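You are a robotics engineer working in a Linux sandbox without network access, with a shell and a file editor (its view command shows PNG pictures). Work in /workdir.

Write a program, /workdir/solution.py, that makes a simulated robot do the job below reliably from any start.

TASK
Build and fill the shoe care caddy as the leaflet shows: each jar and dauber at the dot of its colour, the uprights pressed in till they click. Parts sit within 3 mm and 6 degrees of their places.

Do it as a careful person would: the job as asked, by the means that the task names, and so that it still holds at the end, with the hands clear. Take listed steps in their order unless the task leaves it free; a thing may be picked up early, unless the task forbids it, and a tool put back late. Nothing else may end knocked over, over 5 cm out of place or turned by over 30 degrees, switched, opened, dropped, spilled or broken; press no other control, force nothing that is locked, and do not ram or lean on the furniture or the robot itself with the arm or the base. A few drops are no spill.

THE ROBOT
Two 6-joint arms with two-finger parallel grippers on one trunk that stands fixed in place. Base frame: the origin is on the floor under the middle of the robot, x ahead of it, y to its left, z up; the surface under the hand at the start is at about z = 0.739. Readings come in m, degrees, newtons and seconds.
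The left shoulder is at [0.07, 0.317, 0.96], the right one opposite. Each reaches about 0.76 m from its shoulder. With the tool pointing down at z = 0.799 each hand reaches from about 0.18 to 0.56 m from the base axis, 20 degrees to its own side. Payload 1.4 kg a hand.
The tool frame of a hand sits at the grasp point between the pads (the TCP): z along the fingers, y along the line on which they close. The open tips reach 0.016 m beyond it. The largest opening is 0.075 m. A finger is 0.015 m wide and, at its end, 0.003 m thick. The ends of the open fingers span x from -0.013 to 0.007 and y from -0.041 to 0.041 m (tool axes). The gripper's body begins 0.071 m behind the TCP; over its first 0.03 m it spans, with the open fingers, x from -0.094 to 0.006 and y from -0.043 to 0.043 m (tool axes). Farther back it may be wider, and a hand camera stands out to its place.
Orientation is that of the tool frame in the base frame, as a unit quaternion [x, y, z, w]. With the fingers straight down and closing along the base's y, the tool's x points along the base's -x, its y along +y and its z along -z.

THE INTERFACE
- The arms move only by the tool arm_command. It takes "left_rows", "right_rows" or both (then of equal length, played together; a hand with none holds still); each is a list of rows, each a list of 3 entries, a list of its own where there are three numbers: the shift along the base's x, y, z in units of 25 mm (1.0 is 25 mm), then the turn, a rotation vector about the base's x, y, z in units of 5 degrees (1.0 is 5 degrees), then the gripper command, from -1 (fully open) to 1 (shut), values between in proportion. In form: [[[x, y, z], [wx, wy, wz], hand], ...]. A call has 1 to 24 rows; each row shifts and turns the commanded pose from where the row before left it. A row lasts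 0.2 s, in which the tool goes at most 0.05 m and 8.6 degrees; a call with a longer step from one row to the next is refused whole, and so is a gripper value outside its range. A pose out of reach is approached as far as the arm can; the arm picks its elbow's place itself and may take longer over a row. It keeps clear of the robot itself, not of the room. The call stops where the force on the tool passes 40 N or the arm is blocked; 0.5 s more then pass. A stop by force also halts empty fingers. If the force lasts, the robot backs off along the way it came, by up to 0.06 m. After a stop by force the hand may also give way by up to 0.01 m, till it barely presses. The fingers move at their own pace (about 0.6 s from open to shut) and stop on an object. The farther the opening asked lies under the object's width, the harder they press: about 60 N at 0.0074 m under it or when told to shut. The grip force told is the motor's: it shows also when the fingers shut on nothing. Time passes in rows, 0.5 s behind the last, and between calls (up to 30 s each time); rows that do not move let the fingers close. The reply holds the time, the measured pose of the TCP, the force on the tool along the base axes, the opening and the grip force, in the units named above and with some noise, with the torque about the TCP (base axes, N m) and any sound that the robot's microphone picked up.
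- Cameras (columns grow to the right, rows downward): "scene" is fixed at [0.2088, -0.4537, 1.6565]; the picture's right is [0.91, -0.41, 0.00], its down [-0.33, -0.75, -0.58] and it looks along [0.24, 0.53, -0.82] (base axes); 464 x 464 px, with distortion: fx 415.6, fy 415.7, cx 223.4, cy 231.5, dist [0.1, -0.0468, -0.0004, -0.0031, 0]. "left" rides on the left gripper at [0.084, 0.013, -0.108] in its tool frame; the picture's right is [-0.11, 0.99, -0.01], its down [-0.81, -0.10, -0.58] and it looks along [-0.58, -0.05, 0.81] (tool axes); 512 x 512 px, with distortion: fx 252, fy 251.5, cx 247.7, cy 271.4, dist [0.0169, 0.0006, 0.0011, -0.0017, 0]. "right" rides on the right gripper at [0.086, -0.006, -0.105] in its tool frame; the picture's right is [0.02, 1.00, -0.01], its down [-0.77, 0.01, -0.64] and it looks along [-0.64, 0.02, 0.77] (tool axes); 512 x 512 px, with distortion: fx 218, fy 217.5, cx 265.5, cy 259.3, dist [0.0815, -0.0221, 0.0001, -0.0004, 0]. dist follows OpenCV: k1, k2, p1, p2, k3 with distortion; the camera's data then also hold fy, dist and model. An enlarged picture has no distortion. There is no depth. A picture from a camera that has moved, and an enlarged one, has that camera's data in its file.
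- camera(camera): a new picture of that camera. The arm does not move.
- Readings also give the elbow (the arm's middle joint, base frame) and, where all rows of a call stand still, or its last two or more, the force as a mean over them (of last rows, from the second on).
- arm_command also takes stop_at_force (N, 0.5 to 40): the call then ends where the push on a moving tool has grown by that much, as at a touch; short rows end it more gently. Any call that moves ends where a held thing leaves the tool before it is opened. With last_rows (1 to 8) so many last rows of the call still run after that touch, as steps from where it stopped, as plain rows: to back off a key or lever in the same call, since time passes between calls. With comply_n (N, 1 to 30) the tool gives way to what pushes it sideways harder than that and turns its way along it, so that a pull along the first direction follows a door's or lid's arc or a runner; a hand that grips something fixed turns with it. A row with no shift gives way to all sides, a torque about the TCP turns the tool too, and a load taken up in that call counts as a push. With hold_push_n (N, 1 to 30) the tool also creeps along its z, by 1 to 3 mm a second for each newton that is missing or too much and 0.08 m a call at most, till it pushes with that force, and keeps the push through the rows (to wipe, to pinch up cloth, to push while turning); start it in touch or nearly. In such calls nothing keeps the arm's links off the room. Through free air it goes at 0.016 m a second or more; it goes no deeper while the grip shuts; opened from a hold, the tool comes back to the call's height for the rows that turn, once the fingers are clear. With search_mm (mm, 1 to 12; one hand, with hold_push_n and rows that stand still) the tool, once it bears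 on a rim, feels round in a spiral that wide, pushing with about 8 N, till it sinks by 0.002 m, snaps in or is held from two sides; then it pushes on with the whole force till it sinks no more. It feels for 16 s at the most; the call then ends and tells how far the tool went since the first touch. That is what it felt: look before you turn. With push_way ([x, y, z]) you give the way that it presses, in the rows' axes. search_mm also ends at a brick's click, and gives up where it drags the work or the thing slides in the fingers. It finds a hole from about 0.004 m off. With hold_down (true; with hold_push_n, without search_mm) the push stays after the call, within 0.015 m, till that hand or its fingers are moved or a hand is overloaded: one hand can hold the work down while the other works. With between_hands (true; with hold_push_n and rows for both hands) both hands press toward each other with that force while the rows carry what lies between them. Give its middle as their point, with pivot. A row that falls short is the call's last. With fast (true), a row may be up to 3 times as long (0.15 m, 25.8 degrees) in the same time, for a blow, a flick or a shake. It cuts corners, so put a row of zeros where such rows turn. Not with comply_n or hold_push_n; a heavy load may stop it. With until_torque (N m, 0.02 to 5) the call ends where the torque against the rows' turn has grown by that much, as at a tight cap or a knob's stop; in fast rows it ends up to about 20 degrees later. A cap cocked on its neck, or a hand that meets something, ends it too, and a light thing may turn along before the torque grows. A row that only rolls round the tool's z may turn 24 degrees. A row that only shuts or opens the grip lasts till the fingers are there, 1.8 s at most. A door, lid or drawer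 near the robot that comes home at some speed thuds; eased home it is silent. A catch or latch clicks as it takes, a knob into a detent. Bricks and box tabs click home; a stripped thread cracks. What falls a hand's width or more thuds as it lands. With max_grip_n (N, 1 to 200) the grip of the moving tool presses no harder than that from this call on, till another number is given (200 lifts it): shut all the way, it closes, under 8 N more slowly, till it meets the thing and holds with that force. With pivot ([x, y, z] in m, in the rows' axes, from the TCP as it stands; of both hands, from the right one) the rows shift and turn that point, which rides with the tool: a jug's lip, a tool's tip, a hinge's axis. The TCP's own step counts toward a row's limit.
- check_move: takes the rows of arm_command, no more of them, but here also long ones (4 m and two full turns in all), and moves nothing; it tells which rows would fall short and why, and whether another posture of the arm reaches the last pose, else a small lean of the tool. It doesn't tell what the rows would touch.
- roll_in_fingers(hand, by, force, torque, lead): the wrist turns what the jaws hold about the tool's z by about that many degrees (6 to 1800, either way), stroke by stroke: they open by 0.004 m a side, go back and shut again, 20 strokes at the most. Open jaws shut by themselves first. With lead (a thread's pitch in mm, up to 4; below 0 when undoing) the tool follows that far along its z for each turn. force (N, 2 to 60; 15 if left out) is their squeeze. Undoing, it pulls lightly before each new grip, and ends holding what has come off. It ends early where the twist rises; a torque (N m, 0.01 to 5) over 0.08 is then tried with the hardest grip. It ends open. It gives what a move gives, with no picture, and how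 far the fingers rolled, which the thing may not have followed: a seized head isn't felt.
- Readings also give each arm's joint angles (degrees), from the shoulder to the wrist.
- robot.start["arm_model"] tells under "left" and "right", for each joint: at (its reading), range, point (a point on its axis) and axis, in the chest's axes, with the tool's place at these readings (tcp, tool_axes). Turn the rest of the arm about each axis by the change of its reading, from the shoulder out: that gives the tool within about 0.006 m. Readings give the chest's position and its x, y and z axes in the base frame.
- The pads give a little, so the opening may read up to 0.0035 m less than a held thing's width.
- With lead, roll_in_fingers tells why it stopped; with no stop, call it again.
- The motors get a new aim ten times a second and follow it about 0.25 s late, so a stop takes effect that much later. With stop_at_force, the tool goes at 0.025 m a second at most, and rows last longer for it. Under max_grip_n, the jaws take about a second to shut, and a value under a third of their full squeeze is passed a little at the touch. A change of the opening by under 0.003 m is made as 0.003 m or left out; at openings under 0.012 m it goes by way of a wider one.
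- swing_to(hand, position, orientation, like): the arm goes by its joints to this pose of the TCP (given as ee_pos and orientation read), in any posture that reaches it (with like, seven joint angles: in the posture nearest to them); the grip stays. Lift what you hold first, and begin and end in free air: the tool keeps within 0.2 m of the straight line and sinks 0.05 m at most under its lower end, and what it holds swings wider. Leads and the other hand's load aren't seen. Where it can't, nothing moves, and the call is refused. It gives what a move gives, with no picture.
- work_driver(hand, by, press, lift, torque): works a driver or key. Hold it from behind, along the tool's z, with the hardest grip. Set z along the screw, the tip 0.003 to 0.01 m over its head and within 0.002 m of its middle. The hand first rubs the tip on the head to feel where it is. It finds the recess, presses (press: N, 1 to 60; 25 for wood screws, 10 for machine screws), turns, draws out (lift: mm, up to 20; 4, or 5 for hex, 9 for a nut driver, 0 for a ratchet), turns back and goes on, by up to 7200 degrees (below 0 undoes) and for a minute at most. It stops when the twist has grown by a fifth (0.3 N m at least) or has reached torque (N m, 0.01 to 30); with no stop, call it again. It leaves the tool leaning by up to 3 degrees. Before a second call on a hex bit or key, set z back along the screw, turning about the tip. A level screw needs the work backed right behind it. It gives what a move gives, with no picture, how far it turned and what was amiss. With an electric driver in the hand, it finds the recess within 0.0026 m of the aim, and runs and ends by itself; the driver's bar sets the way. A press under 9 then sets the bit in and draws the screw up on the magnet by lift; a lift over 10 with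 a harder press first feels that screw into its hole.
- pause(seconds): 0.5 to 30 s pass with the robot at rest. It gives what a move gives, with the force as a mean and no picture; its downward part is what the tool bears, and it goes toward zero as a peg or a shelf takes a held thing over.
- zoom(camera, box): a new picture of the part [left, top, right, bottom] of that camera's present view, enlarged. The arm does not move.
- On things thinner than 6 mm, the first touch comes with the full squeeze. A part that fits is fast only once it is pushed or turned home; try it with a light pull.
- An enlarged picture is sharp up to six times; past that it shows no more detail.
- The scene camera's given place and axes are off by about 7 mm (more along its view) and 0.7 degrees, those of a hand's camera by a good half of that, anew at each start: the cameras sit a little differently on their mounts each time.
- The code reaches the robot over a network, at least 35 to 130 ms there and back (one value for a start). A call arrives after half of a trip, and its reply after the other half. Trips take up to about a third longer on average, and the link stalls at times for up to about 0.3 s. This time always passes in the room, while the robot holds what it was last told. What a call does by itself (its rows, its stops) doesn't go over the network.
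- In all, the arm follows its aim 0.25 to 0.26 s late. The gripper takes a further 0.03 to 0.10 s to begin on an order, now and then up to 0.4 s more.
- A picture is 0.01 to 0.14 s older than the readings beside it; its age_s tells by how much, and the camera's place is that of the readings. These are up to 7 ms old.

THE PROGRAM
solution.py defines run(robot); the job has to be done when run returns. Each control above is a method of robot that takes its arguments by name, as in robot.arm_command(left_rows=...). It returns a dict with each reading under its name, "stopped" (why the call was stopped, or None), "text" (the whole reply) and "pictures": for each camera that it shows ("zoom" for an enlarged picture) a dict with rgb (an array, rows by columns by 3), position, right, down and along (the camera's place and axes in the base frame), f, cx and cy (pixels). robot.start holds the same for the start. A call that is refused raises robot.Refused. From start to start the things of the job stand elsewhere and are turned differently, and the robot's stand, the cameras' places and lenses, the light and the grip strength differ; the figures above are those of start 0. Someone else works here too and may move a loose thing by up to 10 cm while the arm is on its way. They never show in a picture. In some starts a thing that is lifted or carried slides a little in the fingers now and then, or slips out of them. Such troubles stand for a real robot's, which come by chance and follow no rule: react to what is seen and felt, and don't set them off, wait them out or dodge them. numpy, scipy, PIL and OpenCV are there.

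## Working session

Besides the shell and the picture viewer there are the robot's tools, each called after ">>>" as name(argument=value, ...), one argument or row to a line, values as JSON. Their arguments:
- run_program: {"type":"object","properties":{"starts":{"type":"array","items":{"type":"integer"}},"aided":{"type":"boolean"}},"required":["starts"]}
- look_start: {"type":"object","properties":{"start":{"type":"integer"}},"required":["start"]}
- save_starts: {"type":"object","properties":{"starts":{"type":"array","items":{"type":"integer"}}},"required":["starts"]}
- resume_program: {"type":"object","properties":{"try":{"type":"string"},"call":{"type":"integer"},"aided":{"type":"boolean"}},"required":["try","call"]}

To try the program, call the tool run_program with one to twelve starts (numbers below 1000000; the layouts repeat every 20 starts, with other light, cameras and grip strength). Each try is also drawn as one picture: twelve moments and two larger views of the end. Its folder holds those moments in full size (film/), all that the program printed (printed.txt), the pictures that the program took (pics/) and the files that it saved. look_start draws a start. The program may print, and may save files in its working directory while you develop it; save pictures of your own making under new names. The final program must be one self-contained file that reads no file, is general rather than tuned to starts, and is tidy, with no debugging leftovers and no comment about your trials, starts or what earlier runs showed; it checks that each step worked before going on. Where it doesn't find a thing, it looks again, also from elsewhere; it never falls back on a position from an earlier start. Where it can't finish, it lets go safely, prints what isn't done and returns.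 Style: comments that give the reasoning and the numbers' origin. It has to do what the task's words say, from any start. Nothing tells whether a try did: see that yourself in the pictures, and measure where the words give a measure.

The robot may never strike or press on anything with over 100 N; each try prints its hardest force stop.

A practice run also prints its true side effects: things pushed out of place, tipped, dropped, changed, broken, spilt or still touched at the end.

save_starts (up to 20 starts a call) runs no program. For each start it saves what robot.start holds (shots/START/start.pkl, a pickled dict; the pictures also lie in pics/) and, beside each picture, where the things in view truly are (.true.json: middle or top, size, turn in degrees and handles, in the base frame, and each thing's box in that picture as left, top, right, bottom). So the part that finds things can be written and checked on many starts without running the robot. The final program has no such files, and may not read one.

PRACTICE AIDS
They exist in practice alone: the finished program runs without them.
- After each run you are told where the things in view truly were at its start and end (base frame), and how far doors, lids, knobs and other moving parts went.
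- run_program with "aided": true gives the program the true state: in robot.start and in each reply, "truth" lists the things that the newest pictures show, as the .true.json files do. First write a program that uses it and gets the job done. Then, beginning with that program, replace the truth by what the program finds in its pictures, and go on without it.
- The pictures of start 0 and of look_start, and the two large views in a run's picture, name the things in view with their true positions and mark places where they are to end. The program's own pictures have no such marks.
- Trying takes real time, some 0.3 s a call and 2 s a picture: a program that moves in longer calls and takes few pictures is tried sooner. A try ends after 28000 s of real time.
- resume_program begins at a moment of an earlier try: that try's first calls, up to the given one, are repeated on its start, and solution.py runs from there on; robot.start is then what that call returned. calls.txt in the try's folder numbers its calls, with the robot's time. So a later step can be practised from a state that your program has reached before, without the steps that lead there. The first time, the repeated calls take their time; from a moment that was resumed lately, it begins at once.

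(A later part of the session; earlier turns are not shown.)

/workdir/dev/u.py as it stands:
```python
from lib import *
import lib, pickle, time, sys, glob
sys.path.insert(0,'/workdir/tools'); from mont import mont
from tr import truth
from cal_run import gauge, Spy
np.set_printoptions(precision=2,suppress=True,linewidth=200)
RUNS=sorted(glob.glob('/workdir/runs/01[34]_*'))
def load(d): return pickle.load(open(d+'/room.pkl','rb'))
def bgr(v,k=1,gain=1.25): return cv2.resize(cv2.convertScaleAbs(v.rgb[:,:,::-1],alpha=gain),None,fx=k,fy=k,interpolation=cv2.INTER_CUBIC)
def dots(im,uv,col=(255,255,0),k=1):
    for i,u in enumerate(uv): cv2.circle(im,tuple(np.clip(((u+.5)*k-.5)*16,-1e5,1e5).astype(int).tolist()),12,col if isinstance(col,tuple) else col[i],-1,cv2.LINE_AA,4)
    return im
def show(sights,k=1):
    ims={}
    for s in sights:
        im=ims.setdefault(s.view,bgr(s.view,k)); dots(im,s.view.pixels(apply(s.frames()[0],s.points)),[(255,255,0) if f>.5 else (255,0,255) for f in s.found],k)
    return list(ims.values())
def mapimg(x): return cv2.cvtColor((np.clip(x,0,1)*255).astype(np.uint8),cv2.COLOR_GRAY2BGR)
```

```bash
cd /workdir && cat src/40_arm.py
```

```text
# ------------------------------------------------------------------------------------------------
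# The arms. Axes, lengths and ranges are those of robot.start["arm_model"], with the angles counted
# from the posture that has the upper arm upright and the forearm and the hand straight ahead.
# ------------------------------------------------------------------------------------------------
JOINT_AXES = (Z, Y, Y, Y, Z, X)
JOINT_STEPS = ((0, 0, 0), (0.02, 0, 0), (0, 0, 0.264), (0.245, 0, 0.06), (0.074, 0, 0),
               (0.0353, 0, 0))
WRIST_TO_TOOL = shift((0.131, 0, -0.044)) @ spin(Y, 90 * DEG)
JOINT_LOW = np.array([-148, -88, -68, -88, -88, -118]) * DEG    # at -76 the elbow is straight
JOINT_HIGH = np.array([148, 118, 85, 88, 88, 118]) * DEG
# N m per radian: the force readings against the joints' give when the tool bears on something.
JOINT_STIFFNESS = np.array([80.0, 80.0, 80.0, 10.0, 10.0, 10.0])
# What the calibration finds: the joints' offsets, their give under the arm's own weight (per N m,
# behind the motors' readings), the pose of the arm's foot and that of the camera on its bracket.
# The usual values and their spreads come from fitting this model to measured camera poses.
OFFSETS, GIVE, FOOT, BRACKET = slice(0, 6), slice(6, 10), slice(10, 16), slice(16, 22)
USUAL_CALIBRATION = np.r_[np.zeros(6), 0.05, 0.05, 0.35, 0.85, 0, 0, 0, 0, -0.8, np.zeros(7)] * DEG
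CALIBRATION_SPREAD = np.r_[np.array([0.8, 0.8, 0.8, 3, 2, 3, 0.03, 0.05, 0.3, 0.3]) * DEG,
                           spread((9, 2, 2), (0.25, 0.6, 0.01)), spread(4, 0.4)]


def finger_balls():
    """Balls (x, y, z, radius) that fill one finger, in the tool's frame with the pad on y = 0."""
    # Height along the tool, back edge and thickness in mm, from a side view of the finger.
    outline = ((14.5, -6, 3), (8, -11, 4.5), (0, -17, 6), (-10, -25, 9), (-21, -35, 13),
               (-33, -48, 17), (-46, -72, 21), (-60, -92, 24))
    return np.array([(x, thick / 2, z, thick / 2) for z, back, thick in outline
                     for x in np.linspace(back + thick / 2, 6.5 - thick / 2,
                                          int((6.5 - back) / max(thick, 6.5)) + 1)]) * MM


FINGER_BALLS = finger_balls()
# The gripper's body as the robot's description gives it, its motor and the camera's stalk.
HAND_BALLS = np.vstack([grid((-80, -56, -32, -8), (-28, 0, 28), [-80], [20]),
                        grid([-44], [0], (-112, -140, -166), [35]),
                        grid((10, 30, 50, 70), [0], [-120], [9])]) * MM
# By the joint whose frame they ride on: upper arm, forearm, wrist motor.
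LINK_BALLS = {1: grid([0], [0], (50, 105, 160, 215, 264), [48]) * MM,
              2: np.array([(50, 0, 50, 48), (100, 0, 60, 44), (150, 0, 60, 44), (200, 0, 60, 44),
                           (245, 0, 60, 46)]) * MM,
              3: np.array([(30, 0, 35, 42), (74, 0, 62, 42)]) * MM}
FINGER_COUNT = 2 * len(FINGER_BALLS)
HAND_COUNT = FINGER_COUNT + len(HAND_BALLS) + 1


def joint_frames(foot, joints):
    """The frames of the six joints and of the tool."""
    frame, frames = foot, []
    for index, (axis, step) in enumerate(zip(JOINT_AXES, JOINT_STEPS)):
        frame = frame @ shift(step) @ spin(axis, joints[..., index])
        frames.append(frame)
    return frames + [frame @ WRIST_TO_TOOL]


def solve_joints(foot, tool):
    """The joints for a tool pose, elbow up. Out of reach, the elbow comes out beyond its range."""
    wrist = inverse(foot) @ tool @ inverse(shift(JOINT_STEPS[5]) @ WRIST_TO_TOOL)
    x, y, z = np.moveaxis(wrist[..., :3, 3], -1, 0)
    swing = np.arctan2(y, x)
    turn = spin(Z, -swing) @ wrist
    pitch = np.arctan2(-turn[..., Z, X], turn[..., X, X])
    out = np.hypot(x, y) - JOINT_STEPS[1][X] - JOINT_STEPS[4][X] * np.cos(pitch)
    up = z + JOINT_STEPS[4][X] * np.sin(pitch)
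    upper, fore = length(np.array(JOINT_STEPS[2:4]))
    bend = np.arccos(np.clip((out ** 2 + up ** 2 - upper ** 2 - fore ** 2) / (2 * upper * fore), -1, 1))
    lean = np.arctan2(out, up) - np.arctan2(fore * np.sin(bend), upper + fore * np.cos(bend))
    elbow = bend - np.arctan2(JOINT_STEPS[3][X], JOINT_STEPS[3][Z])
    return np.stack([swing, lean, elbow, pitch - lean - elbow,
                     np.arcsin(np.clip(turn[..., Y, X], -1, 1)),
                     np.arctan2(-turn[..., Y, Z], turn[..., Y, Y])], -1)


def joint_room(joints):
    """How far the joint nearest to an end of its range is from it."""
    return np.minimum(joints - JOINT_LOW, JOINT_HIGH - joints).min(-1)


def weight_torques(joints):
    """N m on the second to fifth joint, for estimated link masses of 1.5, 1, 0.8 and 0.7 kg."""
    lean, fore, pitch = np.moveaxis(np.cumsum(joints[..., 1:4], -1), -1, 0)
    wrist = (1 + 0.5 * np.cos(joints[..., 4])) * np.cos(pitch) + 0.2 * np.sin(pitch)
    elbow = wrist + 4.8 * np.cos(fore) + 1.4 * np.sin(fore)
    return np.stack([elbow + 8.4 * np.sin(lean), elbow, wrist,
                     -0.5 * np.sin(pitch) * np.sin(joints[..., 4])], -1)


def carry_balls(frame, balls):
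    centres = apply(frame, balls[..., :3])
    return np.concatenate([centres, np.broadcast_to(balls[..., 3:], centres.shape[:-1] + (1,))], -1)


class Catches:
    """Counts by ear how many of the uprights' catches hold: each snaps as it takes, and pops as it lets go."""

    def __init__(self):
        self.holding = 0

    def listen(self, reply):
        words = re.findall("[a-z]+", " ".join(re.findall("^heard.*", reply["text"], re.MULTILINE)))
        self.holding += words.count("snap") + words.count("click") - words.count("pop")


class Arm:
    """One arm. Joints are as its motors read them; poses are true ones, by the calibration."""

    def __init__(self, robot, name, catches):
        self.robot, self.name, self.catches = robot, name, catches
        self.side = 1 if name == "left" else -1
        self.shoulder = np.array([0.06, 0.3 * self.side, 0.96])
        self.calibration = USUAL_CALIBRATION
        self.other = None
        self.held = None
        self.mishaps = []                   # the postures in which it was stopped or missed a part
        self.read(robot.start)
        self.aim = self.stated_tool         # the pose last commanded, which rows count from
        self.opening = WIDEST               # the opening last commanded
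        picture = robot.start["pictures"][name]
        self.focal, self.centre = picture["f"], np.array([picture["cx"], picture["cy"]])
        self.picture_size = len(picture["rgb"])
        self.stated_mount = inverse(self.stated_tool) @ stated_camera(picture)

    def read(self, reply):
        angles = reply[f"{self.name}_joint angles"]
        self.joints = np.array([-self.side * angles[0], angles[1], angles[3] - 90, angles[4],
                                self.side * (angles[5] - 90), -self.side * angles[6]]) * DEG
        self.stated_tool = shift(reply[f"{self.name}_ee_pos"])
        self.stated_tool[:3, :3] = Rotation.from_quat(reply[f"{self.name}_orientation"]).as_matrix()
        self.width = reply[f"{self.name}_grip_width"]
        self.wrench = np.array([reply[f"{self.name}_wrist_force"], reply[f"{self.name}_moment"]])

    def mishap(self, text):
        """The trouble to raise. Later plans shun this posture, so that the next try differs."""
        self.mishaps.append(self.joints)
        return Trouble(text)

    def shunned(self, joints):
        """How many mishaps there were in each posture, or near it."""
        apart = length(joints[..., None, :] - np.reshape(self.mishaps, (-1, 6)))
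        return np.exp(-(apart / (25 * DEG)) ** 2).sum(-1)

    def mirrored(self, degrees):
        """Joints for this arm from angles that are written for the right one."""
        return np.asarray(degrees) * (-self.side, 1, 1, 1, -self.side, -self.side) * DEG

    @property
    def foot(self):
        return shift(self.shoulder) @ nudge(self.calibration[FOOT])

    def joint_error(self, joints):
        error = np.zeros(joints.shape) + self.calibration[OFFSETS]
        error[..., 1:5] += self.calibration[GIVE] * weight_torques(joints)
        return error

    def frames(self, joints):
        return joint_frames(self.foot, joints + self.joint_error(joints))

    def stated(self, joints):
        """The tool's pose as the robot states it in this posture."""
        return joint_frames(shift(self.shoulder), joints)[-1]

    def joints_for(self, tool):
        true = solve_joints(self.foot, tool)
        return true - self.joint_error(true - self.calibration[OFFSETS])

    def room(self, joints):
        """Room to the joints' ends, which bound both what is commanded and where a joint truly is."""
        return np.minimum(joint_room(joints), joint_room(joints + self.joint_error(joints)))

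    def correction(self, joints):
        """What turns a pose as the robot states it into the true one, in this posture."""
        return self.frames(joints)[-1] @ inverse(self.stated(joints))

    def true_camera(self, joints, stated):
        return self.correction(joints) @ stated @ nudge(self.calibration[BRACKET])

    @property
    def tool(self):
        return self.correction(self.joints) @ self.stated_tool

    @property
    def lead(self):
        """How far the command is ahead of the reading. The joints are springs, so it tells the push."""
        return difference(self.stated_tool, self.aim)

    def pressing(self, joints, force, moment=None):
        """The pose to command so that the tool bears on something; without a moment, with its tips."""
        *frames, tool = joint_frames(shift(self.shoulder), joints)
        if moment is None:
            moment = np.cross(TIP * MM * tool[:3, Z], force)
        torques = [(np.cross((tool - frame)[:3, 3], force) + moment) @ frame[:3, axis]
                   for frame, axis in zip(frames, JOINT_AXES)]
        return self.stated(joints + torques / JOINT_STIFFNESS)

    def give_way(self, text):
        """Takes the push off the arm, and raises the trouble."""
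        self.send(self.rows_to([self.stated_tool])[:24])
        raise self.mishap(text)

    @property
    def mount(self):
        return self.stated_mount @ nudge(self.calibration[BRACKET])

    def hand_balls(self, width):
        """Fingers, body and camera in the tool's frame, for one opening or for several."""
        camera = np.r_[place(self.mount, -12 * MM * UP), 15 * MM]
        balls = np.vstack([FINGER_BALLS, FINGER_BALLS * (1, -1, 1, 1), HAND_BALLS, camera])
        apart = np.zeros(balls.shape)
        apart[:FINGER_COUNT, Y] = np.sign(balls[:FINGER_COUNT, Y]) / 2
        return balls + np.multiply.outer(width, apart)

    def balls(self, joints, width):
        """Balls that fill the hand, then the upper arm, the forearm and the wrist."""
        frames = self.frames(joints)
        return np.concatenate([carry_balls(frames[-1], self.hand_balls(width))]
                              + [carry_balls(frames[joint], balls)
                                 for joint, balls in LINK_BALLS.items()], -2)

    def load_balls(self, joints):
        return carry_balls(self.frames(joints)[-1] @ self.held.in_hand, self.held.kind.balls)

    def present_balls(self):
        """Balls that fill the arm where it is, with what it holds."""
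        balls = self.balls(self.joints, self.width)
        return np.vstack([balls, self.load_balls(self.joints)]) if self.held else balls

    def rows_to(self, aims):
        """The rows that lead through these stated poses, as far as the joints go."""
        rows = []
        for aim in self.stated(np.clip(solve_joints(shift(self.shoulder), np.array(aims)),
                                       JOINT_LOW, JOINT_HIGH)):
            change = difference(self.aim, aim)
            # A little under the interface's limits for a row, 50 mm and 8.6 degrees.
            count = int(max(length(change[:3]) / 0.045, length(change[3:]) / (8 * DEG))) + 1
            rows += [[(change[:3] / count / 0.025).tolist(), (change[3:] / count / (5 * DEG)).tolist(),
                      float(np.clip(1 - 2 * self.opening / WIDEST, -1, 1))]] * count
            self.aim = aim
        return rows

    def call(self, control, **arguments):
        try:
            reply = control(**arguments)
        except self.robot.Refused as refusal:
            self.aim = self.stated_tool
            raise self.mishap(f"the robot refused a call: {refusal}") from None
        self.catches.listen(reply)
        return reply

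    def send(self, rows):
        """Returns why the robot dropped the rest of the rows, if it did."""
        reply = self.call(self.robot.arm_command, **{f"{self.name}_rows": rows})
        self.read(reply)
        self.other.read(reply)
        return reply["stopped"] or ("out of reach" in reply["text"] and "out of reach")

    def play(self, aims):
        rows = self.rows_to(aims)
        for first in range(0, len(rows), 24):
            if why := self.send(rows[first:first + 24]):
                # The command now stands somewhere short of the aim. A force beyond the joints'
                # friction tells where; else it is about where the arm is.
                pull = -self.wrench * (length(self.wrench[0]) > 15)
                self.aim = self.pressing(self.joints, *pull)
                self.give_way(f"the {self.name} arm was stopped: {why}")

    def sweep(self, postures):
        """Goes through these postures along straight lines in joint space."""
        steps = joint_steps([self.joints, *postures], (3 if self.held else 5) * DEG)
        # Half a step at each end eases the soft joints into and out of the move.
        steps = np.vstack([steps[:2].mean(0), steps[1:-1], steps[-2:].mean(0), steps[-1]])
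        self.play(self.stated(steps))
        # In free air the reading ends within 8 mm of the command. If it does not, the robot has
        # trimmed a command at the end of its reach, which it does without a word.
        if self.apart(self.stated_tool, self.aim) > 11 * MM:
            self.aim = self.stated_tool

    def glide(self, tool, step=8 * MM, share=1.0, rows=1):
        """Goes straight to a pose, or a share of the way, by at most a step in each row.

        The command keeps the lead that it has over the reading. That makes up for sag and friction,
        so each repeat comes closer.
        """
        change = share * difference(self.stated_tool, self.stated(self.joints_for(tool)))
        rows = max(int(max(length(change[:3]) / step, length(change[3:]) / (4 * DEG))) + 1, rows)
        self.play([advance(self.aim, change * (row + 1) / rows) for row in range(rows)])

    @staticmethod
    def apart(tool, other):
        """How far two tool poses are apart; a turn counts as it does 50 mm from its axis."""
        return length(difference(tool, other) * (1, 1, 1, 0.05, 0.05, 0.05))

    def correct(self, tool):
        """The joints stick and then slip, so a small correction overshoots unless it is slow and short."""
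        self.glide(tool, share=1.0 if self.apart(self.tool, tool) > 5 * MM else 0.6, rows=3)

    def settle(self, tool, tolerance=0.8 * MM):
        """Gets to a pose through free air: within the tolerance, or twice that if it keeps hunting."""
        free_lead = self.lead
        for allowed in np.linspace(1, 2, 9) * tolerance:
            if self.apart(self.tool, tool) < allowed:
                break
            self.correct(tool)
            # When the joints reverse, friction alone may change the lead by 20 mm, or read as 7 N.
            if length((self.lead - free_lead)[:3]) > 20 * MM and length(self.wrench[0]) > 9:
                self.give_way(f"something holds the {self.name} hand back")

    def set_jaws(self, opening):
        self.opening = min(opening, WIDEST)
        self.play([self.aim])

    def zoom(self, middle, half):
        half = int(np.clip(half, self.picture_size / 12, self.picture_size / 2))
        column, row = np.clip(middle, half, self.picture_size - half).astype(int).tolist()
        reply = self.call(self.robot.zoom, camera=self.name,
                          box=[column - half, row - half, column + half, row + half])
        return View(reply["pictures"]["zoom"], self)

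    def look_at(self, points, margin):
        """A picture just wide enough for these points and a margin (m) round them."""
        local = apply(inverse(self.tool @ self.mount), points)
        depth = np.maximum(local[:, 2:], 0.03)
        pixels = np.vstack([(local[:, :2] + side * margin) / depth for side in (-1, 1)])
        pixels = np.clip(pixels * self.focal + self.centre, 0, self.picture_size)
        return self.zoom((pixels.min(0) + pixels.max(0)) / 2, np.ptp(pixels, axis=0).max() / 2)

    def look_round(self):
        """The two upper corners of the camera's view, enlarged; the gripper fills the rest."""
        return [self.zoom((column, 0), 0.29 * self.picture_size) for column in (0, self.picture_size)]


def joint_steps(postures, step):
    """The postures with more in between, so that no joint turns by more than a step."""
    legs = [np.linspace(start, end, int(np.abs(end - start).max() / step) + 2)[1:]
            for start, end in zip(postures, postures[1:])]
    return np.vstack([postures[0], *legs])
```

```bash
cd /workdir && tools/L 042_start92 440 545 | cut -c1-260 | head -60; cd dev; python mv.py 042_start92 476 510
```

```text
 445 off -1.2 0.1 38.5 rot 0.7 -0.7 0.0 push 0 0 0 m 77 79 91 88
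 451 off 0.4 -0.4 36.8 rot 0.1 -0.0 0.0 push -0 -0 -4 m 75 79 91 86
 454 off 0.9 0.7 10.2 rot 0.1 -0.0 0.1 push -1 0 -1 m 86 86 86 88
 459 off 0.3 0.3 0.7 rot -0.1 0.1 0.0 push -2 0 -0 m 84 85 83 87
SEATED 0.79 [0.3 0.4 0.4 0.5 0.1 0.2]
CHECKPOINT 463 black jar cpu 188
PLAN inf left False
LAST LOOK 0.95 [-0.6 0.5 0.2 0.2 -0. 0. ]
GRASP 55.3 53.9
CLOSE black jar 0.97 [ 0. -0. 0.]
CHECKPOINT 486 black jar cpu 202
PLAN 4.2 right False
Trouble: the right arm was stopped: out of reach.
Trouble: the left arm was stopped: out of reach.
Trouble: the left arm was stopped: out of reach.
Trouble: the left arm was stopped: out of reach.
Trouble: the left arm was stopped: out of reach.
Trouble: the left arm was stopped: out of reach.
Trouble: the left arm was stopped: out of reach.
Trouble: the left arm was stopped: out of reach.
Not done: black jar, brown jar, red jar, black dauber, brown dauber, red dauber, upright, upright, bar, peg, peg, the uprights' click.
042_start92
476 l 6 q -12 41 7 32 8 10 lead 0 0 1 0 0 0 F3 black jar arms 387 7 -18 stand 86 3 tcp 453 244 779
477 l 5 q -10 35 17 28 8 7 lead 0 0 0 0 0 0 F3 black jar arms 401 7 -18 stand 100 3 tcp 418 263 779
478 l 1 q -10 35 17 28 8 7 lead 0 0 0 -1 0 0 F1 black jar arms 401 7 -18 stand 100 3 tcp 417 263 778
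479 l 1 q -10 35 17 27 8 7 lead 0 0 0 0 0 0 F5 black jar arms 401 7 -18 stand 100 3 tcp 420 263 779
480 l 1 q -10 35 17 27 9 7 lead 0 0 0 -1 0 0 F1 black jar arms 401 7 -18 stand 100 3 tcp 420 263 779
481 l 1 q -10 35 17 28 8 7 lead 1 0 0 -1 0 0 F1  arms 398 7 -18 stand 100 3 tcp 418 259 779
482 l 6 q -11 28 17 34 9 6 lead 0 0 0 0 0 0 F3  arms 389 9 -18 stand 113 3 tcp 410 256 820
483 l 13 q -10 0 58 -14 9 23 lead 0 0 1 -1 -1 0 F1  arms 410 11 -18 stand 53 8 tcp 394 280 856
485 l 18 q -18 -2 67 -20 21 -54 lead 0 0 1 -1 0 0 F1  arms 386 11 -18 stand 36 9 tcp 370 223 849
487 l 22 q -10 -11 12 77 0 0 lead 0 0 1 0 0 0 F3  arms 398 -25 -18 stand 110 -11 tcp 271 260 1032
489 r 21 q 61 57 -27 11 -26 23 lead 0 0 0 0 0 0 F2  arms 25 11 -41 stand 70 3 tcp 413 213 830
490 l 1 q -10 -11 12 77 0 0 lead 0 0 1 0 0 0 F1  arms 14 -37 10 stand 110 -11 tcp 272 260 1034
491 l 6 q -10 -11 2 87 0 0 lead 0 0 0 0 0 0 F2  arms 42 -50 10 stand 112 -30 tcp 259 261 1075
492 r 1 q 62 57 -27 11 -26 23 lead 0 0 0 0 0 0 F3  arms 51 11 -50 stand 71 3 tcp 410 217 830
494 r 6 q 64 50 -17 10 -26 25 lead 0 0 0 0 0 0 F1  arms 29 11 -50 stand 59 3 tcp 375 205 839
496 l 5 q -10 -11 2 87 0 0 lead 0 0 0 0 0 0 F1  arms 16 -50 11 stand 112 -30 tcp 259 261 1075
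497 l 1 q -10 -11 2 87 0 0 lead 0 0 0 0 0 0 F1  arms 16 -50 11 stand 112 -30 tcp 259 261 1075
499 l 6 q -10 -10 0 87 0 0 lead 0 0 0 0 0 0 F1  arms 20 -50 11 stand 118 -30 tcp 265 260 1086
500 r 1 q 64 50 -17 10 -26 25 lead 0 0 0 0 0 0 F1  arms 32 11 -50 stand 59 3 tcp 375 205 839
502 r 6 q 64 50 -17 10 -26 25 lead 0 0 0 0 0 0 F3  arms 31 11 -50 stand 58 3 tcp 375 205 840
504 l 5 q -10 -10 0 87 0 0 lead 0 0 0 0 0 0 F1  arms 19 -50 11 stand 118 -30 tcp 264 260 1086
505 l 1 q -10 -10 0 87 0 0 lead 0 0 0 0 0 0 F1  arms 19 -50 11 stand 118 -30 tcp 264 260 1086
507 l 6 q -10 -10 0 87 0 0 lead 0 0 0 0 0 0 F1  arms 19 -50 11 stand 118 -30 tcp 264 260 1086
508 r 1 q 64 50 -17 10 -26 25 lead 0 0 0 0 0 0 F2  arms 32 11 -50 stand 58 3 tcp 375 205 840
510 r 6 q 64 50 -17 10 -26 25 lead 0 0 0 0 0 0 F2  arms 32 11 -50 stand 58 3 tcp 375 205 840
```

```bash
cd /workdir && cat src/80_job.py src/70_handle.py
```

```text
# ------------------------------------------------------------------------------------------------
# The job.
# ------------------------------------------------------------------------------------------------
def dot_colours(room, views, dots):
    """The creams' names for three dots: red, brown and black are ever less red, in any light."""
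    redness = []
    for dot in dots:
        points = apply(room.box.pose, circle(dot, 2.0) * room.scale * MM)
        redness.append(np.median([tint(view.colours_at(points))[:, 0]
                                  for view in best_views(views, points + MM * UP, [room.box], 5)]))
    return [CREAMS[rank] for rank in np.argsort(np.argsort(redness)[::-1])]


def list_parts(room, views):
    """The parts in the leaflet's order, each with its place in the box."""
    kinds = kinds_of_parts(room.scale)
    pose, room.box = room.box.pose, Part(kinds["box"])
    room.box.pose = pose
    jars = dot_colours(room, views, [(x, JAR_Y, BOX_FLOOR) for x in DOT_X])
    daubers = dot_colours(room, views, [(x + SMALL_DOT_OFFSET, DAUBER_Y, BOX_HEIGHT) for x in DOT_X])

    def part(name, x, y, z=0.0, colour=None, turn=np.eye(4)):
        return Part(kinds[name], colour, shift(np.array([x, y, BOX_FLOOR + z]) * room.scale * MM) @ turn)

    spine = part("long divider", 0, SPINE_Y)
    ribs = [part("short divider", x, SPINE_Y - SHORT_SLOT_Y) for x in (-SHORT_X, SHORT_X)]
    filling = [part("brush", 0, BRUSH_Y),
               *[part("jar", x, JAR_Y, colour=colour) for x, colour in zip(DOT_X, jars)],
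               *[part("dauber", x, DAUBER_Y, colour=colour) for x, colour in zip(DOT_X, daubers)]]
    uprights = [part("upright", x, SPINE_Y) for x in (-MORTISE_X, MORTISE_X)]
    bar = part("bar", 0, SPINE_Y, SHOULDER)
    pegs = [part("peg", x, SPINE_Y + PEG_TIP_Y, PEG_HOLE, turn=ON_SIDE) for x in (-MORTISE_X, MORTISE_X)]
    bar.mates = uprights
    for rib, peg, upright in zip(ribs, pegs, uprights):
        rib.mates, peg.mates = [spine], [upright]
    return [spine, *ribs, *filling, *uprights, bar, *pegs]


def get_ready(room):
    """Calibrates the arms and finds the box, the parts and the free table."""
    for arm in room.arms:
        # Shut jaws hide the least. Straight up is the one way known to be free.
        arm.opening = 4 * MM
        arm.play([shift(UP * max(0, room.table + 0.26 - arm.aim[Z, 3])) @ arm.aim])
    for arm in room.arms:
        room.park(arm)
    views = calibrate(room)
    learn_table_colour(room, views)
    room.parts = list_parts(room, views)
    find_walls(room, Overview(room, views))
    look_everywhere(room, views, 4)


def place_box(room):
    for leg in plan_box_move(room):
        slide(room, room.box, leg._replace(start=room.box.pose))
        if not look_closely(room, room.box, 6):
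            raise Trouble("the box is not where it was left")


def advance_part(room, part):
    """Takes a part one leg further on its way into the box."""
    if part.pose is None:
        raise Trouble(f"the {part.name} is not to be seen")
    holder = next((arm for arm in room.arms if arm.held is part), None)
    cost, leg = plan_carry(room, part, holder)
    print("PLAN", round(cost, 1), leg.arm.name, leg.end is not None)
    if cost > 4 and not (holder or part.kind.rack or part.box or part.askew) and (draw := plan_draw(room, part)):
        slide(room, part, draw)
        stray = 20
    elif cost > 8 and not (holder or part.racked) and (legs := plan_handover(room, part, cost)):
        hand_over(room, part, *legs)
        return
    else:
        if np.isinf(cost):
            if holder or not len(part.kind.holds) or not (clearing := plan_clearing(room, part)):
                raise Trouble(f"there is no way to bring the {part.name} to its place")
            part, leg = clearing
        if not holder:
            pick_up(room, part, leg)
        if leg.end is None:
            carry_to_seat(room, leg.arm)
            seat_part(room, leg.arm)
            return
        put_down(room, part, leg)
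        stray = 5
    if not look_closely(room, part, stray):
        raise Trouble(f"the {part.name} is not where it was left")


def recover(room, failures):
    """Frees the hands and looks at everything anew; the more often it has failed, the closer."""
    for arm in sorted(room.arms, key=lambda arm: bool(arm.held)):
        # If the way straight back is barred, the way to the parking place still gets the hand clear.
        with contextlib.suppress(Trouble):
            back_away(room, arm)
    for arm in room.arms:
        # A grip that keeps failing is given up, so that the part is taken anew.
        if arm.held and failures % 3 == 0:
            set_aside(room, arm)
    look_everywhere(room, [], min(3 + failures, 6))
    # The wide views are good to a few millimetres, enough to tell a part that was knocked aside.
    for part in room.parts:
        part.done = part.done and is_in_place(room, part, 2.5)


def secure_uprights(room, uprights):
    """Bar and pegs may lever an upright out of its catch, and the sound does not tell which.

    The one nearest to where a hand last worked comes first.
    """
    hands = np.array([arm.tool[:3, 3] for arm in room.arms])
    for upright in sorted(uprights, key=lambda upright: upright.distance(hands).min()):
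        if room.catches.holding < len(uprights):
            if not any(press_home(room, upright, len(uprights)) for _ in range(3)):
                print("An upright was pressed home three times, but it may have left its catch again.")
    # A snap right behind a pop goes unheard. Both are pressed home now, so none is owing any more.
    room.catches.holding = len(uprights)


def build(room):
    """Takes the leaflet's steps in their order. Gives up when one of them has failed eight times."""
    failures, legs = collections.Counter(), collections.Counter()
    troubled = box_placed = False
    # Nothing but friction keeps the jars and the brush in place, so they are measured again at the end.
    unchecked = [part for part in room.parts if not part.kind.guided]
    while True:
        part = next((part for part in room.parts if not part.done), None)
        uprights = [each for each in room.parts if each.kind.name == "upright" and each.done]
        try:
            if troubled:
                recover(room, failures[part])
                troubled = False
            elif not box_placed:
                # The job can be done where the box stands, so two tries at moving it are enough.
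                box_placed = failures[part] > 0
                place_box(room)
                box_placed = True
            elif room.catches.holding != len(uprights) and len(room.free_arms()) == 2:
                secure_uprights(room, uprights)
            elif part:
                legs[part] += 1
                advance_part(room, part)
            elif unchecked:
                unchecked[-1].done = is_still_seated(room, unchecked[-1])
                unchecked.pop()
            else:
                return
        except Trouble as trouble:
            print(f"Trouble: {trouble}.")
            failures[part] += 1
            troubled = True
        if failures[part] == 8 or legs[part] == 20:
            return


def run(robot):
    room = Room(robot)
    for _ in range(3):
        try:
            get_ready(room)
            build(room)
            break
        except Trouble as trouble:
            print(f"Trouble: {trouble}.")
    for step, arm in itertools.product((back_away, set_aside, back_away, set_aside, Room.park), room.arms):
        with contextlib.suppress(Trouble):
            if arm.held or step is not set_aside:
                step(room, arm)
    missing = [part.name for part in room.parts if not part.done] if room.parts else ["all parts"]
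    if room.catches.holding < 2:
        missing.append("the uprights' click")
    print(f"Not done: {', '.join(missing)}." if missing else "The caddy is built and filled.")
# ------------------------------------------------------------------------------------------------
# Taking parts, sliding them and putting them down.
# ------------------------------------------------------------------------------------------------
ABOVE_TOUCH = shift(6 * MM * UP)     # the corners of leaning fingertips reach 4 mm below their middle


def close_in(room, part, leg):
    """Brings the open hand to the grip, after a last look at the part from just before it."""
    arm, grip, part.pose = leg.arm, leg.grip["taking"], leg.start
    if arm.other.held is not part:
        room.park(arm.other)
    arm.opening = opening_for(leg.grip, part.box)
    room.travel(arm, arm.joints_for(part.pose @ grip @ BACKED_OFF))
    arm.settle(part.pose @ grip @ BACKED_OFF, 3 * MM)
    # Stretched out low, far from the postures of its calibration, the arm may be 8 mm off.
    edges, pose = search_resting(room, part, [arm.look_at(part.corners, 0.02)], 2)
    print("LAST LOOK", round(edges, 2), (difference(part.pose, pose) / spread(1, 1)).round(1))
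    moved = length((pose - part.pose)[:3, 3])
    if edges > 0.6:
        part.pose = pose
    if edges <= 0.6 or moved > 15 * MM:
        raise Trouble(f"the {part.name} is not where it was")
    arm.settle(pose @ grip @ BACKED_OFF, 4 * MM)
    arm.glide(pose @ grip @ shift(-18 * MM * UP))
    if leg.grip["width"]:
        arm.settle(pose @ grip @ shift(-10 * MM * UP), 2 * MM)


def grasp(arm, part, grip):
    free_lead = arm.lead
    arm.settle(part.pose @ grip["taking"])
    # Fingertips that bear on the table jam as they close. In free air the force reads under 7 N here.
    if arm.wrench[0, Z] > 8:
        arm.play([shift(1.5 * MM * UP) @ advance(arm.stated_tool, free_lead)])
    arm.set_jaws(0)
    print("GRASP", round(arm.width * 1000, 1), round(grip["width"] * 1000, 1))
    # The pads give, so the opening reads up to 3.5 mm short.
    if not max(0.75 * grip["width"] - 2 * MM, 1.5 * MM) < arm.width < grip["width"] + 4 * MM:
        raise arm.mishap(f"the jaws closed to {arm.width / MM:.0f} mm, which is not the {part.name}")
    arm.held, part.in_hand, part.askew = part, inverse(grip["holding"]), False


def let_go(arm, opening=0.0):
    arm.held = None
    # To an opening under 12 mm the gripper goes by way of a wider one.
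    arm.set_jaws(max(arm.width + 2 * LEAVING_GAP + 2 * MM, opening, 13 * MM))
    arm.glide(arm.tool @ BACKED_OFF)


def pick_up(room, part, leg):
    close_in(room, part, leg)
    grasp(leg.arm, part, leg.grip)
    part.racked = False
    part.tie_to(None)
    start, lift = leg.arm.tool, way_out(room, part, part.pose)
    # In short stages, each aimed anew, so that the part does not cant in its rack and lift it.
    for share in (0.15, 0.3, 0.55, 1):
        leg.arm.glide(shift(share * lift) @ start, 5 * MM)


def hand_over(room, part, give, take):
    pick_up(room, part, give)
    tool = give.end @ inverse(part.in_hand)
    room.travel(give.arm, give.arm.joints_for(tool))
    give.arm.settle(tool, 2 * MM)
    part.askew = True
    close_in(room, part, take._replace(start=take.end))
    grasp(take.arm, part, take.grip)
    let_go(give.arm)


def put_down(room, part, leg):
    arm = leg.arm
    room.park(arm.other)
    room.travel(arm, arm.joints_for(shift(LIFT) @ leg.end @ inverse(part.in_hand)))
    arm.settle(shift(8 * MM * UP) @ leg.end @ inverse(part.in_hand), 1.5 * MM)
    # The part may have slid in the fingers, so it is lowered till the arm stops following.
    free_lead = arm.lead
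    for _ in range(12):
        if (arm.lead - free_lead)[Z] > -6 * MM:
            arm.glide(shift(-4 * MM * UP) @ arm.tool, 2 * MM)
    arm.play([advance(arm.stated_tool, free_lead)])
    part.pose = leg.end
    let_go(arm)


def set_aside(room, arm):
    """Lays what the hand holds on a free spot: so that it rests if the grip allows, else as it hangs."""
    part, grip, choice = arm.held, present_grip(arm), (room.arms.index(arm), 0)
    hanging = arm.tool @ part.in_hand
    for rests in (part.kind.on_table, [shift(-apply(hanging, part.shape.corners)[:, Z].min() * UP) @ hanging]):
        spots = [Stop(room, part, grip, pose, LIFT, [part])
                 for rest in rests for pose in free_poses(room, part, rest, 25 * MM)[:60]]
        spot = min(spots, key=lambda spot: spot.costs[choice], default=None)
        if spot and spot.costs[choice] < np.inf:
            return put_down(room, part, Leg(arm, grip[0], None, spot.pose_for(choice)))
    raise Trouble(f"there is no place to lay the {part.name}")


def back_away(room, arm):
    """Gets a hand clear after a step has failed, and notes if it has lost its part."""
    if arm.held and arm.width < 1.5 * MM:
        arm.held.lose(arm.tool @ arm.held.in_hand)
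        arm.held = None
    if room.route_clearance(arm, arm.joints) < 8 * MM or (arm.opening == 0 and not arm.held):
        if arm.held:
            arm.glide(shift(way_out(room, arm.held, arm.tool @ arm.held.in_hand)) @ arm.tool)
        else:
            let_go(arm)


def slide(room, part, leg):
    arm, hold = leg.arm, leg.grip["taking"]
    close_in(room, part, leg)
    if leg.grip["width"]:
        grasp(arm, part, leg.grip)
        # Rolled jaws tilt what they hold onto its rim, and that lifts the hand.
        raised = shift(max(difference(part.pose @ hold, arm.tool)[Z], 0) * UP + 2 * MM * UP)
        path = slide_path(part.pose, leg.end)
        for pose in [*path[::4], path[-1], path[-1]]:
            arm.glide(raised @ pose @ hold)
        arm.glide(shift(-2 * MM * UP) @ arm.tool)
        let_go(arm, leg.grip["opening"])
    else:
        arm.settle(ABOVE_TOUCH @ part.pose @ hold, 1.5 * MM)
        # 8 N is well over the joints' friction; about half of that is then needed to draw.
        down, along = -8 * UP, 3 * unit(difference(part.pose, leg.end)[:3])
        postures = arm.joints_for(slide_path(part.pose, leg.end) @ hold)
        arm.play([*(arm.pressing(postures[0], share * down) for share in (0.3, 0.6, 1, 1)),
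                  *(arm.pressing(joints, down + along) for joints in postures),
                  *(arm.pressing(postures[-1], share * down) for share in (1, 1, 0.5, 0))])
        arm.glide(shift(30 * MM * UP) @ arm.tool)
    part.pose = leg.end
```

```bash
cd /workdir && cat src/65_plan.py; tools/P 042_start92 0.8 2 f10 f11
```

```text
# ------------------------------------------------------------------------------------------------
# Planning: which hand takes a part, and how. Costs have no unit; 1 is about what a tool that leans
# by 45 degrees costs, and what cannot be done costs infinity.
# ------------------------------------------------------------------------------------------------
BACKED_OFF = shift(-45 * MM * UP)           # along the tool, before a grip and after it
LIFT = 45 * MM * UP                         # clears the deepest rack with room to spare
HOVER = 20 * MM                             # over its seat, where a carried part arrives
LEAVING_GAP = 3 * MM                        # between each open jaw and a part in the box
REGRIP_COST = 3.0

Leg = collections.namedtuple("Leg", "arm grip start end")


def opening_for(grips, in_box):
    return grips["width"] + 2 * LEAVING_GAP if in_box else grips["opening"]


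def posture_costs(room, arm, tools, openings, but=None):
    """What it costs to pass through all the tool poses along the first axis.

    Obstacles count only if a list of those things that do not count is given.
    """
    joints = arm.joints_for(tools)
    spare = arm.room(joints).min(0)
    lean = np.arccos(np.clip(-tools[0, ..., Z, Z], -1, 1))
    costs = np.where(spare > 2 * DEG, 6 * DEG / np.maximum(spare, DEG) + (lean / (45 * DEG)) ** 2, np.inf)
    costs += 3 * arm.shunned(joints).max(0)
    within = np.isfinite(costs)
    if but is not None and within.any():
        parked = arm.other.balls(arm.other.mirrored(PARKED), 0)[FINGER_COUNT:]
        openings = np.broadcast_to(openings, joints.shape[:-1])
        gaps = np.full(within.sum(), 0.05)
        # In batches, to spare memory, and each stage only for those postures that passed the last.
        for postures, widths in zip(joints[:, within], openings[:, within]):
            left = np.flatnonzero(gaps > MM)
            for batch in np.split(left, range(500, len(left), 500)):
                gaps[batch] = np.minimum(gaps[batch], room.clearance(arm, postures[batch], widths[batch], parked, but))
        costs[within] += np.where(gaps > MM, 4 * MM / np.maximum(gaps, MM), np.inf)
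    return costs


class Stop:
    """A pose at which a part is taken or left, with the cost of that for each arm and each grip."""

    def __init__(self, room, part, grips, pose, lift, but=None, in_box=False, stage="holding"):
        self.poses = pose @ part.kind.turns
        tools = self.poses[:, None] @ grips[stage]
        tools = np.stack([tools, shift(lift) @ tools, tools, tools @ BACKED_OFF])
        openings = np.repeat([grips["width"], opening_for(grips, in_box)], 2, 0)[:, None]
        costs = np.array([posture_costs(room, arm, tools, openings, but) for arm in room.arms])
        self.costs, self.best_turn = costs.min(1), costs.argmin(1)

    def pose_for(self, choice):
        """Of the poses that look alike, the one that suits this arm and grip best."""
        return self.poses[self.best_turn[choice]]


def way_out(room, part, pose):
    """The step that frees a part: back the way it came if it is in its seat, else up."""
    seat = room.box.pose @ part.goal
    return seat[:3, :3] @ LIFT if length(pose[:3, 3] - seat[:3, 3]) < part.kind.entry + 5 * MM else LIFT


def taking_stop(room, part, pose, but=None):
    return Stop(room, part, part.kind.grips, pose, way_out(room, part, pose), but, part.box, "taking")


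def seat_stop(room, part, grips, box_pose, but=None):
    seat = box_pose @ part.goal
    return Stop(room, part, grips, seat, seat[:3, Z] * (part.kind.entry + HOVER), but, True)


def present_grip(arm):
    return np.array([(*[inverse(arm.held.in_hand)] * 2, arm.width, arm.width + 10 * MM, 0)], GRIP)


def grip_costs(room, part, grips, first_ball=FINGER_COUNT):
    """The grips' own costs for each arm; the hand's balls from the given one on must keep off the part."""
    own = [Thing(part.name, part.shape, np.eye(4))]
    hands = [arm.hand_balls(grips["width"] + 12 * MM)[:, first_ball:] for arm in room.arms]
    gaps = np.array([gap_to_things(carry_balls(grips["taking"], hand), own) for hand in hands])
    return np.where(gaps > 4 * MM, grips["cost"], np.inf)


def cheapest(costs):
    return np.unravel_index(np.argmin(costs), costs.shape)


def free_space(room, but):
    """How far each map cell is from the nearest thing, clutter or edge of the table; negative in them."""
    free = room.bare & ~footprints(room.obstacles(but), 0)
    return (ndimage.distance_transform_edt(free) - ndimage.distance_transform_edt(~free)) * CELL


def space_round(space, part, poses):
    return space[cells_at(apply(poses, part.kind.balls[:, :3]))].min(-1)


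def free_poses(room, part, rest, margin):
    """Random poses on the table between the arms that leave this margin round the part."""
    x, y, yaw = RANDOM.uniform((0.18, -0.45, -np.pi), (0.6, 0.45, np.pi), (12000, 3)).T
    centred = shift(place(rest, part.shape.middle) * (-1, -1, 0)) @ rest
    poses = shift(np.c_[x, y, np.full(len(x), room.table)]) @ spin(Z, yaw) @ centred
    return poses[space_round(free_space(room, [part]), part, poses) > margin]


def plan_carry(room, part, holder=None, but=()):
    """The cost of getting a part into its seat, and the first leg of the way.

    The leg ends at the seat (None) if one grip does it all. Else it ends on the table, where the
    part can be taken anew, by either hand.
    """
    grips, but = part.kind.grips, [part, *but]
    if holder:
        grips = np.append(grips, present_grip(holder))
    own = grip_costs(room, part, grips)
    if holder:
        own[:, -1] = np.inf
        taking = np.full(own.shape, np.inf)
        taking[room.arms.index(holder), -1] = 0
    else:
        start = taking_stop(room, part, part.pose, but)
        taking = start.costs + own
    seating = seat_stop(room, part, grips, room.box.pose, but).costs
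    options = [(taking + seating, None)]
    if np.isfinite(taking.min()) and (taking + seating).min() > taking.min() + seating.min() + REGRIP_COST:
        spots = [Stop(room, part, grips, pose, LIFT, but)
                 for pose in free_poses(room, part, part.kind.on_table[0], 25 * MM)[:80]]
        # Work back from the seat: first with one stop on the table, then with two.
        for _ in range(2):
            onward = [spot.costs + REGRIP_COST + (spot.costs + own + seating).min() for spot in spots]
            seating = np.min([seating, *onward], 0)
        options += [(taking + costs, spot) for costs, spot in zip(onward, spots)]
    costs, spot = min(options, key=lambda option: option[0].min())
    choice = cheapest(costs)
    return costs[choice], Leg(room.arms[choice[0]], grips[choice[1]],
                              None if holder else start.pose_for(choice), spot and spot.pose_for(choice))


def plan_meeting(room, part, pairs):
    """The cost and the two legs of the best handover with one of these pairs of legs, each with its cost.

    The legs come with their ends given in the part's own frame.
    """
    # Poses at random between the shoulders, so high that the part clears all that is on the table.
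    count, height = 80000, room.table + TALLEST + part.shape.radius
    poses = (shift(RANDOM.uniform((0.28, -0.18, height), (0.52, 0.18, height + 0.12), (count, 3)))
             @ strays(count, spread(0, 100)) @ shift(-part.shape.middle))
    chosen = RANDOM.integers(len(pairs), size=count)
    costs, *sides = zip(*pairs)
    costs = np.array(costs)[chosen]
    for legs in sides:
        tools = poses @ np.array([leg.end @ leg.grip["taking"] for leg in legs])[chosen]
        # Nothing has to fit there, so half of the postures' cost counts.
        costs += posture_costs(room, legs[0].arm, np.stack([tools, tools @ BACKED_OFF]), 0) / 2
    for index in np.argsort(costs)[:np.isfinite(costs).sum()]:
        legs = [leg._replace(end=poses[index] @ leg.end) for leg in pairs[chosen[index]][1:]]
        stages = [leg.arm.joints_for(leg.end @ leg.grip["taking"] @ [np.eye(4), BACKED_OFF]) for leg in legs]
        balls = [leg.arm.balls(joints[0], leg.grip["width"] + 8 * MM) for leg, joints in zip(legs, stages)]
        if all(room.clearance(leg.arm, joints, leg.grip["width"] + 8 * MM, other, [part]).min() > 0
               for leg, joints, other in zip(legs, stages, balls[::-1])):
            return costs[index], legs
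    return np.inf, None


def plan_handover(room, part, direct_cost):
    """For a part that fell wrong side up: one hand takes it as it can, and the other from that one.

    Returns the two legs, or None if that is no better than to carry it.
    """
    rescues, grips = part.kind.rescues, part.kind.grips
    start = Stop(room, part, rescues, part.pose, LIFT, [part])
    giving = start.costs + grip_costs(room, part, rescues, 0)
    # A hand that does not reach the seat will do if it can stand the part on the table.
    seating = seat_stop(room, part, grips, room.box.pose, [part]).costs
    standing = np.where(grips["holding"][:, Z, Z] < -np.cos(25 * DEG), seating.min() + 2 * REGRIP_COST, np.inf)
    taking = np.minimum(seating, standing) + grip_costs(room, part, grips)
    options = [(direct_cost - REGRIP_COST, None)]
    for giver, taker in ((0, 1), (1, 0)):
        pairs = []
        gives, takes = (np.flatnonzero(costs < costs.min() + 8) for costs in (giving[giver], taking[taker]))
        for first, second in RANDOM.choice(grid(gives, takes).astype(int), 4000 * bool(len(gives) * len(takes))):
            legs = (Leg(room.arms[giver], rescues[first], start.pose_for((giver, first)), np.eye(4)),
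                    Leg(room.arms[taker], grips[second], None, RANDOM.choice(part.kind.turns)))
            if gap_between(*(carry_balls(leg.end @ leg.grip["taking"], leg.arm.hand_balls(leg.grip["width"] + 8 * MM))
                             for leg in legs)) > ARMS_APART:
                pairs.append((giving[giver, first] + taking[taker, second], *legs))
        if pairs:
            options.append(plan_meeting(room, part, pairs))
    print("HANDOVER", *[round(each[0], 1) for each in options[1:]], giving.min(1).round(1))
    return min(options, key=lambda option: option[0])[1]


def slide_path(start, end):
    """Poses along a straight slide on the table, no more than 10 mm and 4 degrees apart."""
    change = difference(start, end)
    shares = np.linspace(0, 1, int(max(length(change[:2]) / 0.01, abs(change[5]) / (4 * DEG))) + 2)
    return (shift(start[:3, 3] + shares[:, None] * change[:3] * (1, 1, 0)) @ spin(Z, shares * change[5])
            @ shift(-start[:3, 3]) @ start)


def lane_is_free(space, part, start, end):
    """The lane has to be 10 mm wider than the part, or no tighter than where it starts."""
    margins = space_round(space, part, slide_path(start, end))
    return margins.min() > min(margins[0] - 2 * CELL, 10 * MM)


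def hold_costs(room, part, holds, poses, but):
    """What it costs each arm to keep each hold through these poses of the part."""
    tools = np.array(poses)[:, None] @ holds["taking"]
    tools = np.vstack([tools, tools[::max(len(tools) - 1, 1)] @ BACKED_OFF])
    return holds["cost"] + [posture_costs(room, arm, tools, holds["opening"], but) + (np.inf if arm.held else 0)
                            for arm in room.arms]


def holds_at(room, part, pose, but):
    """The 400 best holds on a part in this pose, in all its turns that look alike."""
    holds = part.kind.holds[np.isfinite(grip_costs(room, part, part.kind.holds)).all(0)]
    turned_holds = np.tile(holds, len(part.kind.turns))
    turned_holds["taking"] = (part.kind.turns[:, None] @ holds["taking"]).reshape(-1, 4, 4)
    return turned_holds[np.argsort(hold_costs(room, part, turned_holds, [pose], but).min(0))[:400]]


def tips_on(pose, holds):
    return (pose @ holds["taking"] @ shift(TIP * MM * UP))[..., :3, 3]


def trailing_turn(part, pose, tips, steps):
    """How far a long part swings round, like a trailer, when fingertips on its top draw it along.

    Friction against turning acts, on average, a quarter of its length from its middle.
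    """
    levers = (tips - place(pose, part.shape.middle)) * (1, 1, 0)
    rate = length(levers) / (length(levers) ** 2 + (part.shape.size[X] / 4) ** 2)
    angle = np.arctan2(np.cross(levers, steps)[..., Z], (levers * steps).sum(-1))
    return angle - 2 * np.arctan(np.tan(angle / 2) * np.exp(-rate * length(steps)))


def slide_leg(room, part, holds, start, end, but):
    """The cost of a slide with the best arm and hold for it, and that leg."""
    path, tips = slide_path(start, end), tips_on(start, holds)
    costs = hold_costs(room, part, holds, path[np.linspace(0, len(path) - 1, 6).astype(int)], but)
    misses = trailing_turn(part, start, tips, tips_on(end, holds) - tips) - difference(start, end)[5]
    costs[:, (holds["width"] == 0) & (np.abs(misses) > 3 * DEG)] = np.inf
    choice = cheapest(costs)
    return costs[choice], Leg(room.arms[choice[0]], holds[choice[1]], start, end)


def plan_draw(room, part):
    """The first of one or two slides that bring a far part within easy reach, or None."""
    grips, but = part.kind.grips, [part]
    seating = seat_stop(room, part, grips, room.box.pose, but).costs + grip_costs(room, part, grips)
    seating = np.minimum(seating, seating.min() + REGRIP_COST)

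    def cost_of(way, but=None):
        # The part may fall short by a fifth, and it strays on the way, so each 0.15 m counts as 1.
        there, short = [(taking_stop(room, part, end, but).costs + seating).min()
                        for end in (way[-1], shift(0.2 * (way[-2] - way[-1])[:3, 3]) @ way[-1])]
        return np.clip(short, there, there + 4) + len(way) + length(np.diff(way, axis=0)[:, :3, 3]).sum() / 0.15

    def onward(way, count):
        steps = RANDOM.uniform(-0.25, (0.03, 0.25, 0), (count, 3)) * RANDOM.uniform(0.4, 1, (count, 1)) * (1, 1, 0)
        chosen = RANDOM.choice(holds, count)
        tips = tips_on(way[-1], chosen)
        turns = np.where(chosen["width"] > 0, RANDOM.normal(size=count) * 20 * DEG,
                         trailing_turn(part, way[-1], tips, steps))
        ends = shift(tips + steps) @ spin(Z, turns) @ shift(-tips) @ way[-1]
        return [[*way, end] for end in ends[length(steps) > 0.025] if lane_is_free(space, part, way[-1], end)]

    space, present_cost = free_space(room, but), cost_of([part.pose, part.pose], but)
    holds = holds_at(room, part, part.pose, but)
    straight = onward([part.pose], 500)
    halfway = (way for way in straight[:80] if slide_leg(room, part, holds, *way, but)[0] < np.inf)
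    for ways in (straight, (bent for way in itertools.islice(halfway, 30) for bent in onward(way, 60))):
        options = ((cost_of(way, but), *slide_leg(room, part, holds, *way[:2], but))
                   for way in sorted(ways, key=cost_of)[:60])
        # A slide may be clumsy, as nothing has to fit; a quarter of its cost counts.
        options = ((after + slide / 4, leg) for after, slide, leg in options if after + slide < np.inf)
        cost, leg = min(itertools.islice(options, 15), key=lambda option: option[0], default=(np.inf, None))
        if cost + 1.5 < present_cost:
            return leg
        if present_cost < 7:
            break
    return None


def plan_clearing(room, part):
    """An upright that stands under the arm's way to a far part, and a leg that takes it elsewhere."""
    uprights = [each for each in room.things() if each.kind.name == "upright" and not each.done]
    but = [part, *uprights]
    cost, reach = slide_leg(room, part, holds_at(room, part, part.pose, but), part.pose, part.pose, but)
    balls = reach.arm.balls(reach.arm.joints_for(part.pose @ reach.grip["taking"]), WIDEST)
    upright = min(uprights, key=lambda each: gap_to_things(balls, [each]), default=None)
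    if np.isinf(cost) or not upright or gap_to_things(balls, [upright]) > 0.04:
        return None
    # Held by its broad faces, it is put down square in the direction in which it topples easily.
    grips = upright.kind.grips[upright.kind.grips["width"] == upright.kind.grips["width"].min()]
    start = Stop(room, upright, grips, upright.pose, LIFT, [upright])
    poses = free_poses(room, upright, np.eye(4), 30 * MM)
    away = np.minimum(space_round(free_space(room, [upright]), upright, poses),
                      length(poses[:, None, :2, 3] - balls[:, :2]).min(1) - 0.08)
    for pose in poses[np.argsort(-away)[:200]]:
        spot = Stop(room, upright, grips, pose, LIFT, [upright])
        choice = cheapest(start.costs + spot.costs)
        if spot.costs[choice] < 3 and start.costs[choice] < np.inf:
            return upright, Leg(room.arms[choice[0]], grips[choice[1]], start.pose_for(choice), spot.pose_for(choice))
    return None


def plan_box_move(room):
    """One or two slides that bring the box to where the parts go in with the least trouble."""
    box, space = room.box, free_space(room, [room.box])
    takings = {}
    for part in room.parts:
        if part.pose is not None and not part.done:
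            costs = taking_stop(room, part, part.pose, [part, box]).costs
            # A part that is out of reach now will be drawn near, and can then be taken in any way.
            takings[part] = (np.minimum(costs - costs.min(), REGRIP_COST) if costs.min() < np.inf else 0
                             ) + grip_costs(room, part, part.kind.grips)

    def work(pose, but=None):
        return sum(min((costs + seat_stop(room, part, part.kind.grips, pose, but).costs).min(), 50)
                   for part, costs in takings.items())

    poses = free_poses(room, box, np.eye(4), 15 * MM)
    margins = space_round(space, box, poses)
    roomy = [pose for pose in poses[np.argsort(-margins)[:300]] if lane_is_free(space, box, box.pose, pose)]
    stretch = np.maximum(*[length(poses[:, :3, 3] - arm.shoulder) for arm in room.arms])
    ends = poses[np.argsort(stretch)[:120]]
    # All are sifted by reach alone; the best ones then count the stand and the clutter too.
    ends, kit = sorted(ends, key=work)[:40], room.things()
    costs, present_cost = np.array([work(end, kit) for end in ends]), work(box.pose, kit)
    print("BOX", len(poses), round(present_cost, 1), np.sort(costs)[:2].round(1))
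    for index in np.argsort(costs)[:np.sum(costs < present_cost - 3)]:
        for halts in [[], *([pose] for pose in roomy[:60])]:
            way = list(itertools.pairwise([box.pose, *halts, ends[index]]))
            if lane_is_free(space, box, *way[-1]):
                prices, legs = zip(*[slide_leg(room, box, holds_at(room, box, start, [box]), start, end, [box])
                                     for start, end in way])
                if max(prices) < 5:
                    return legs
    return []
```

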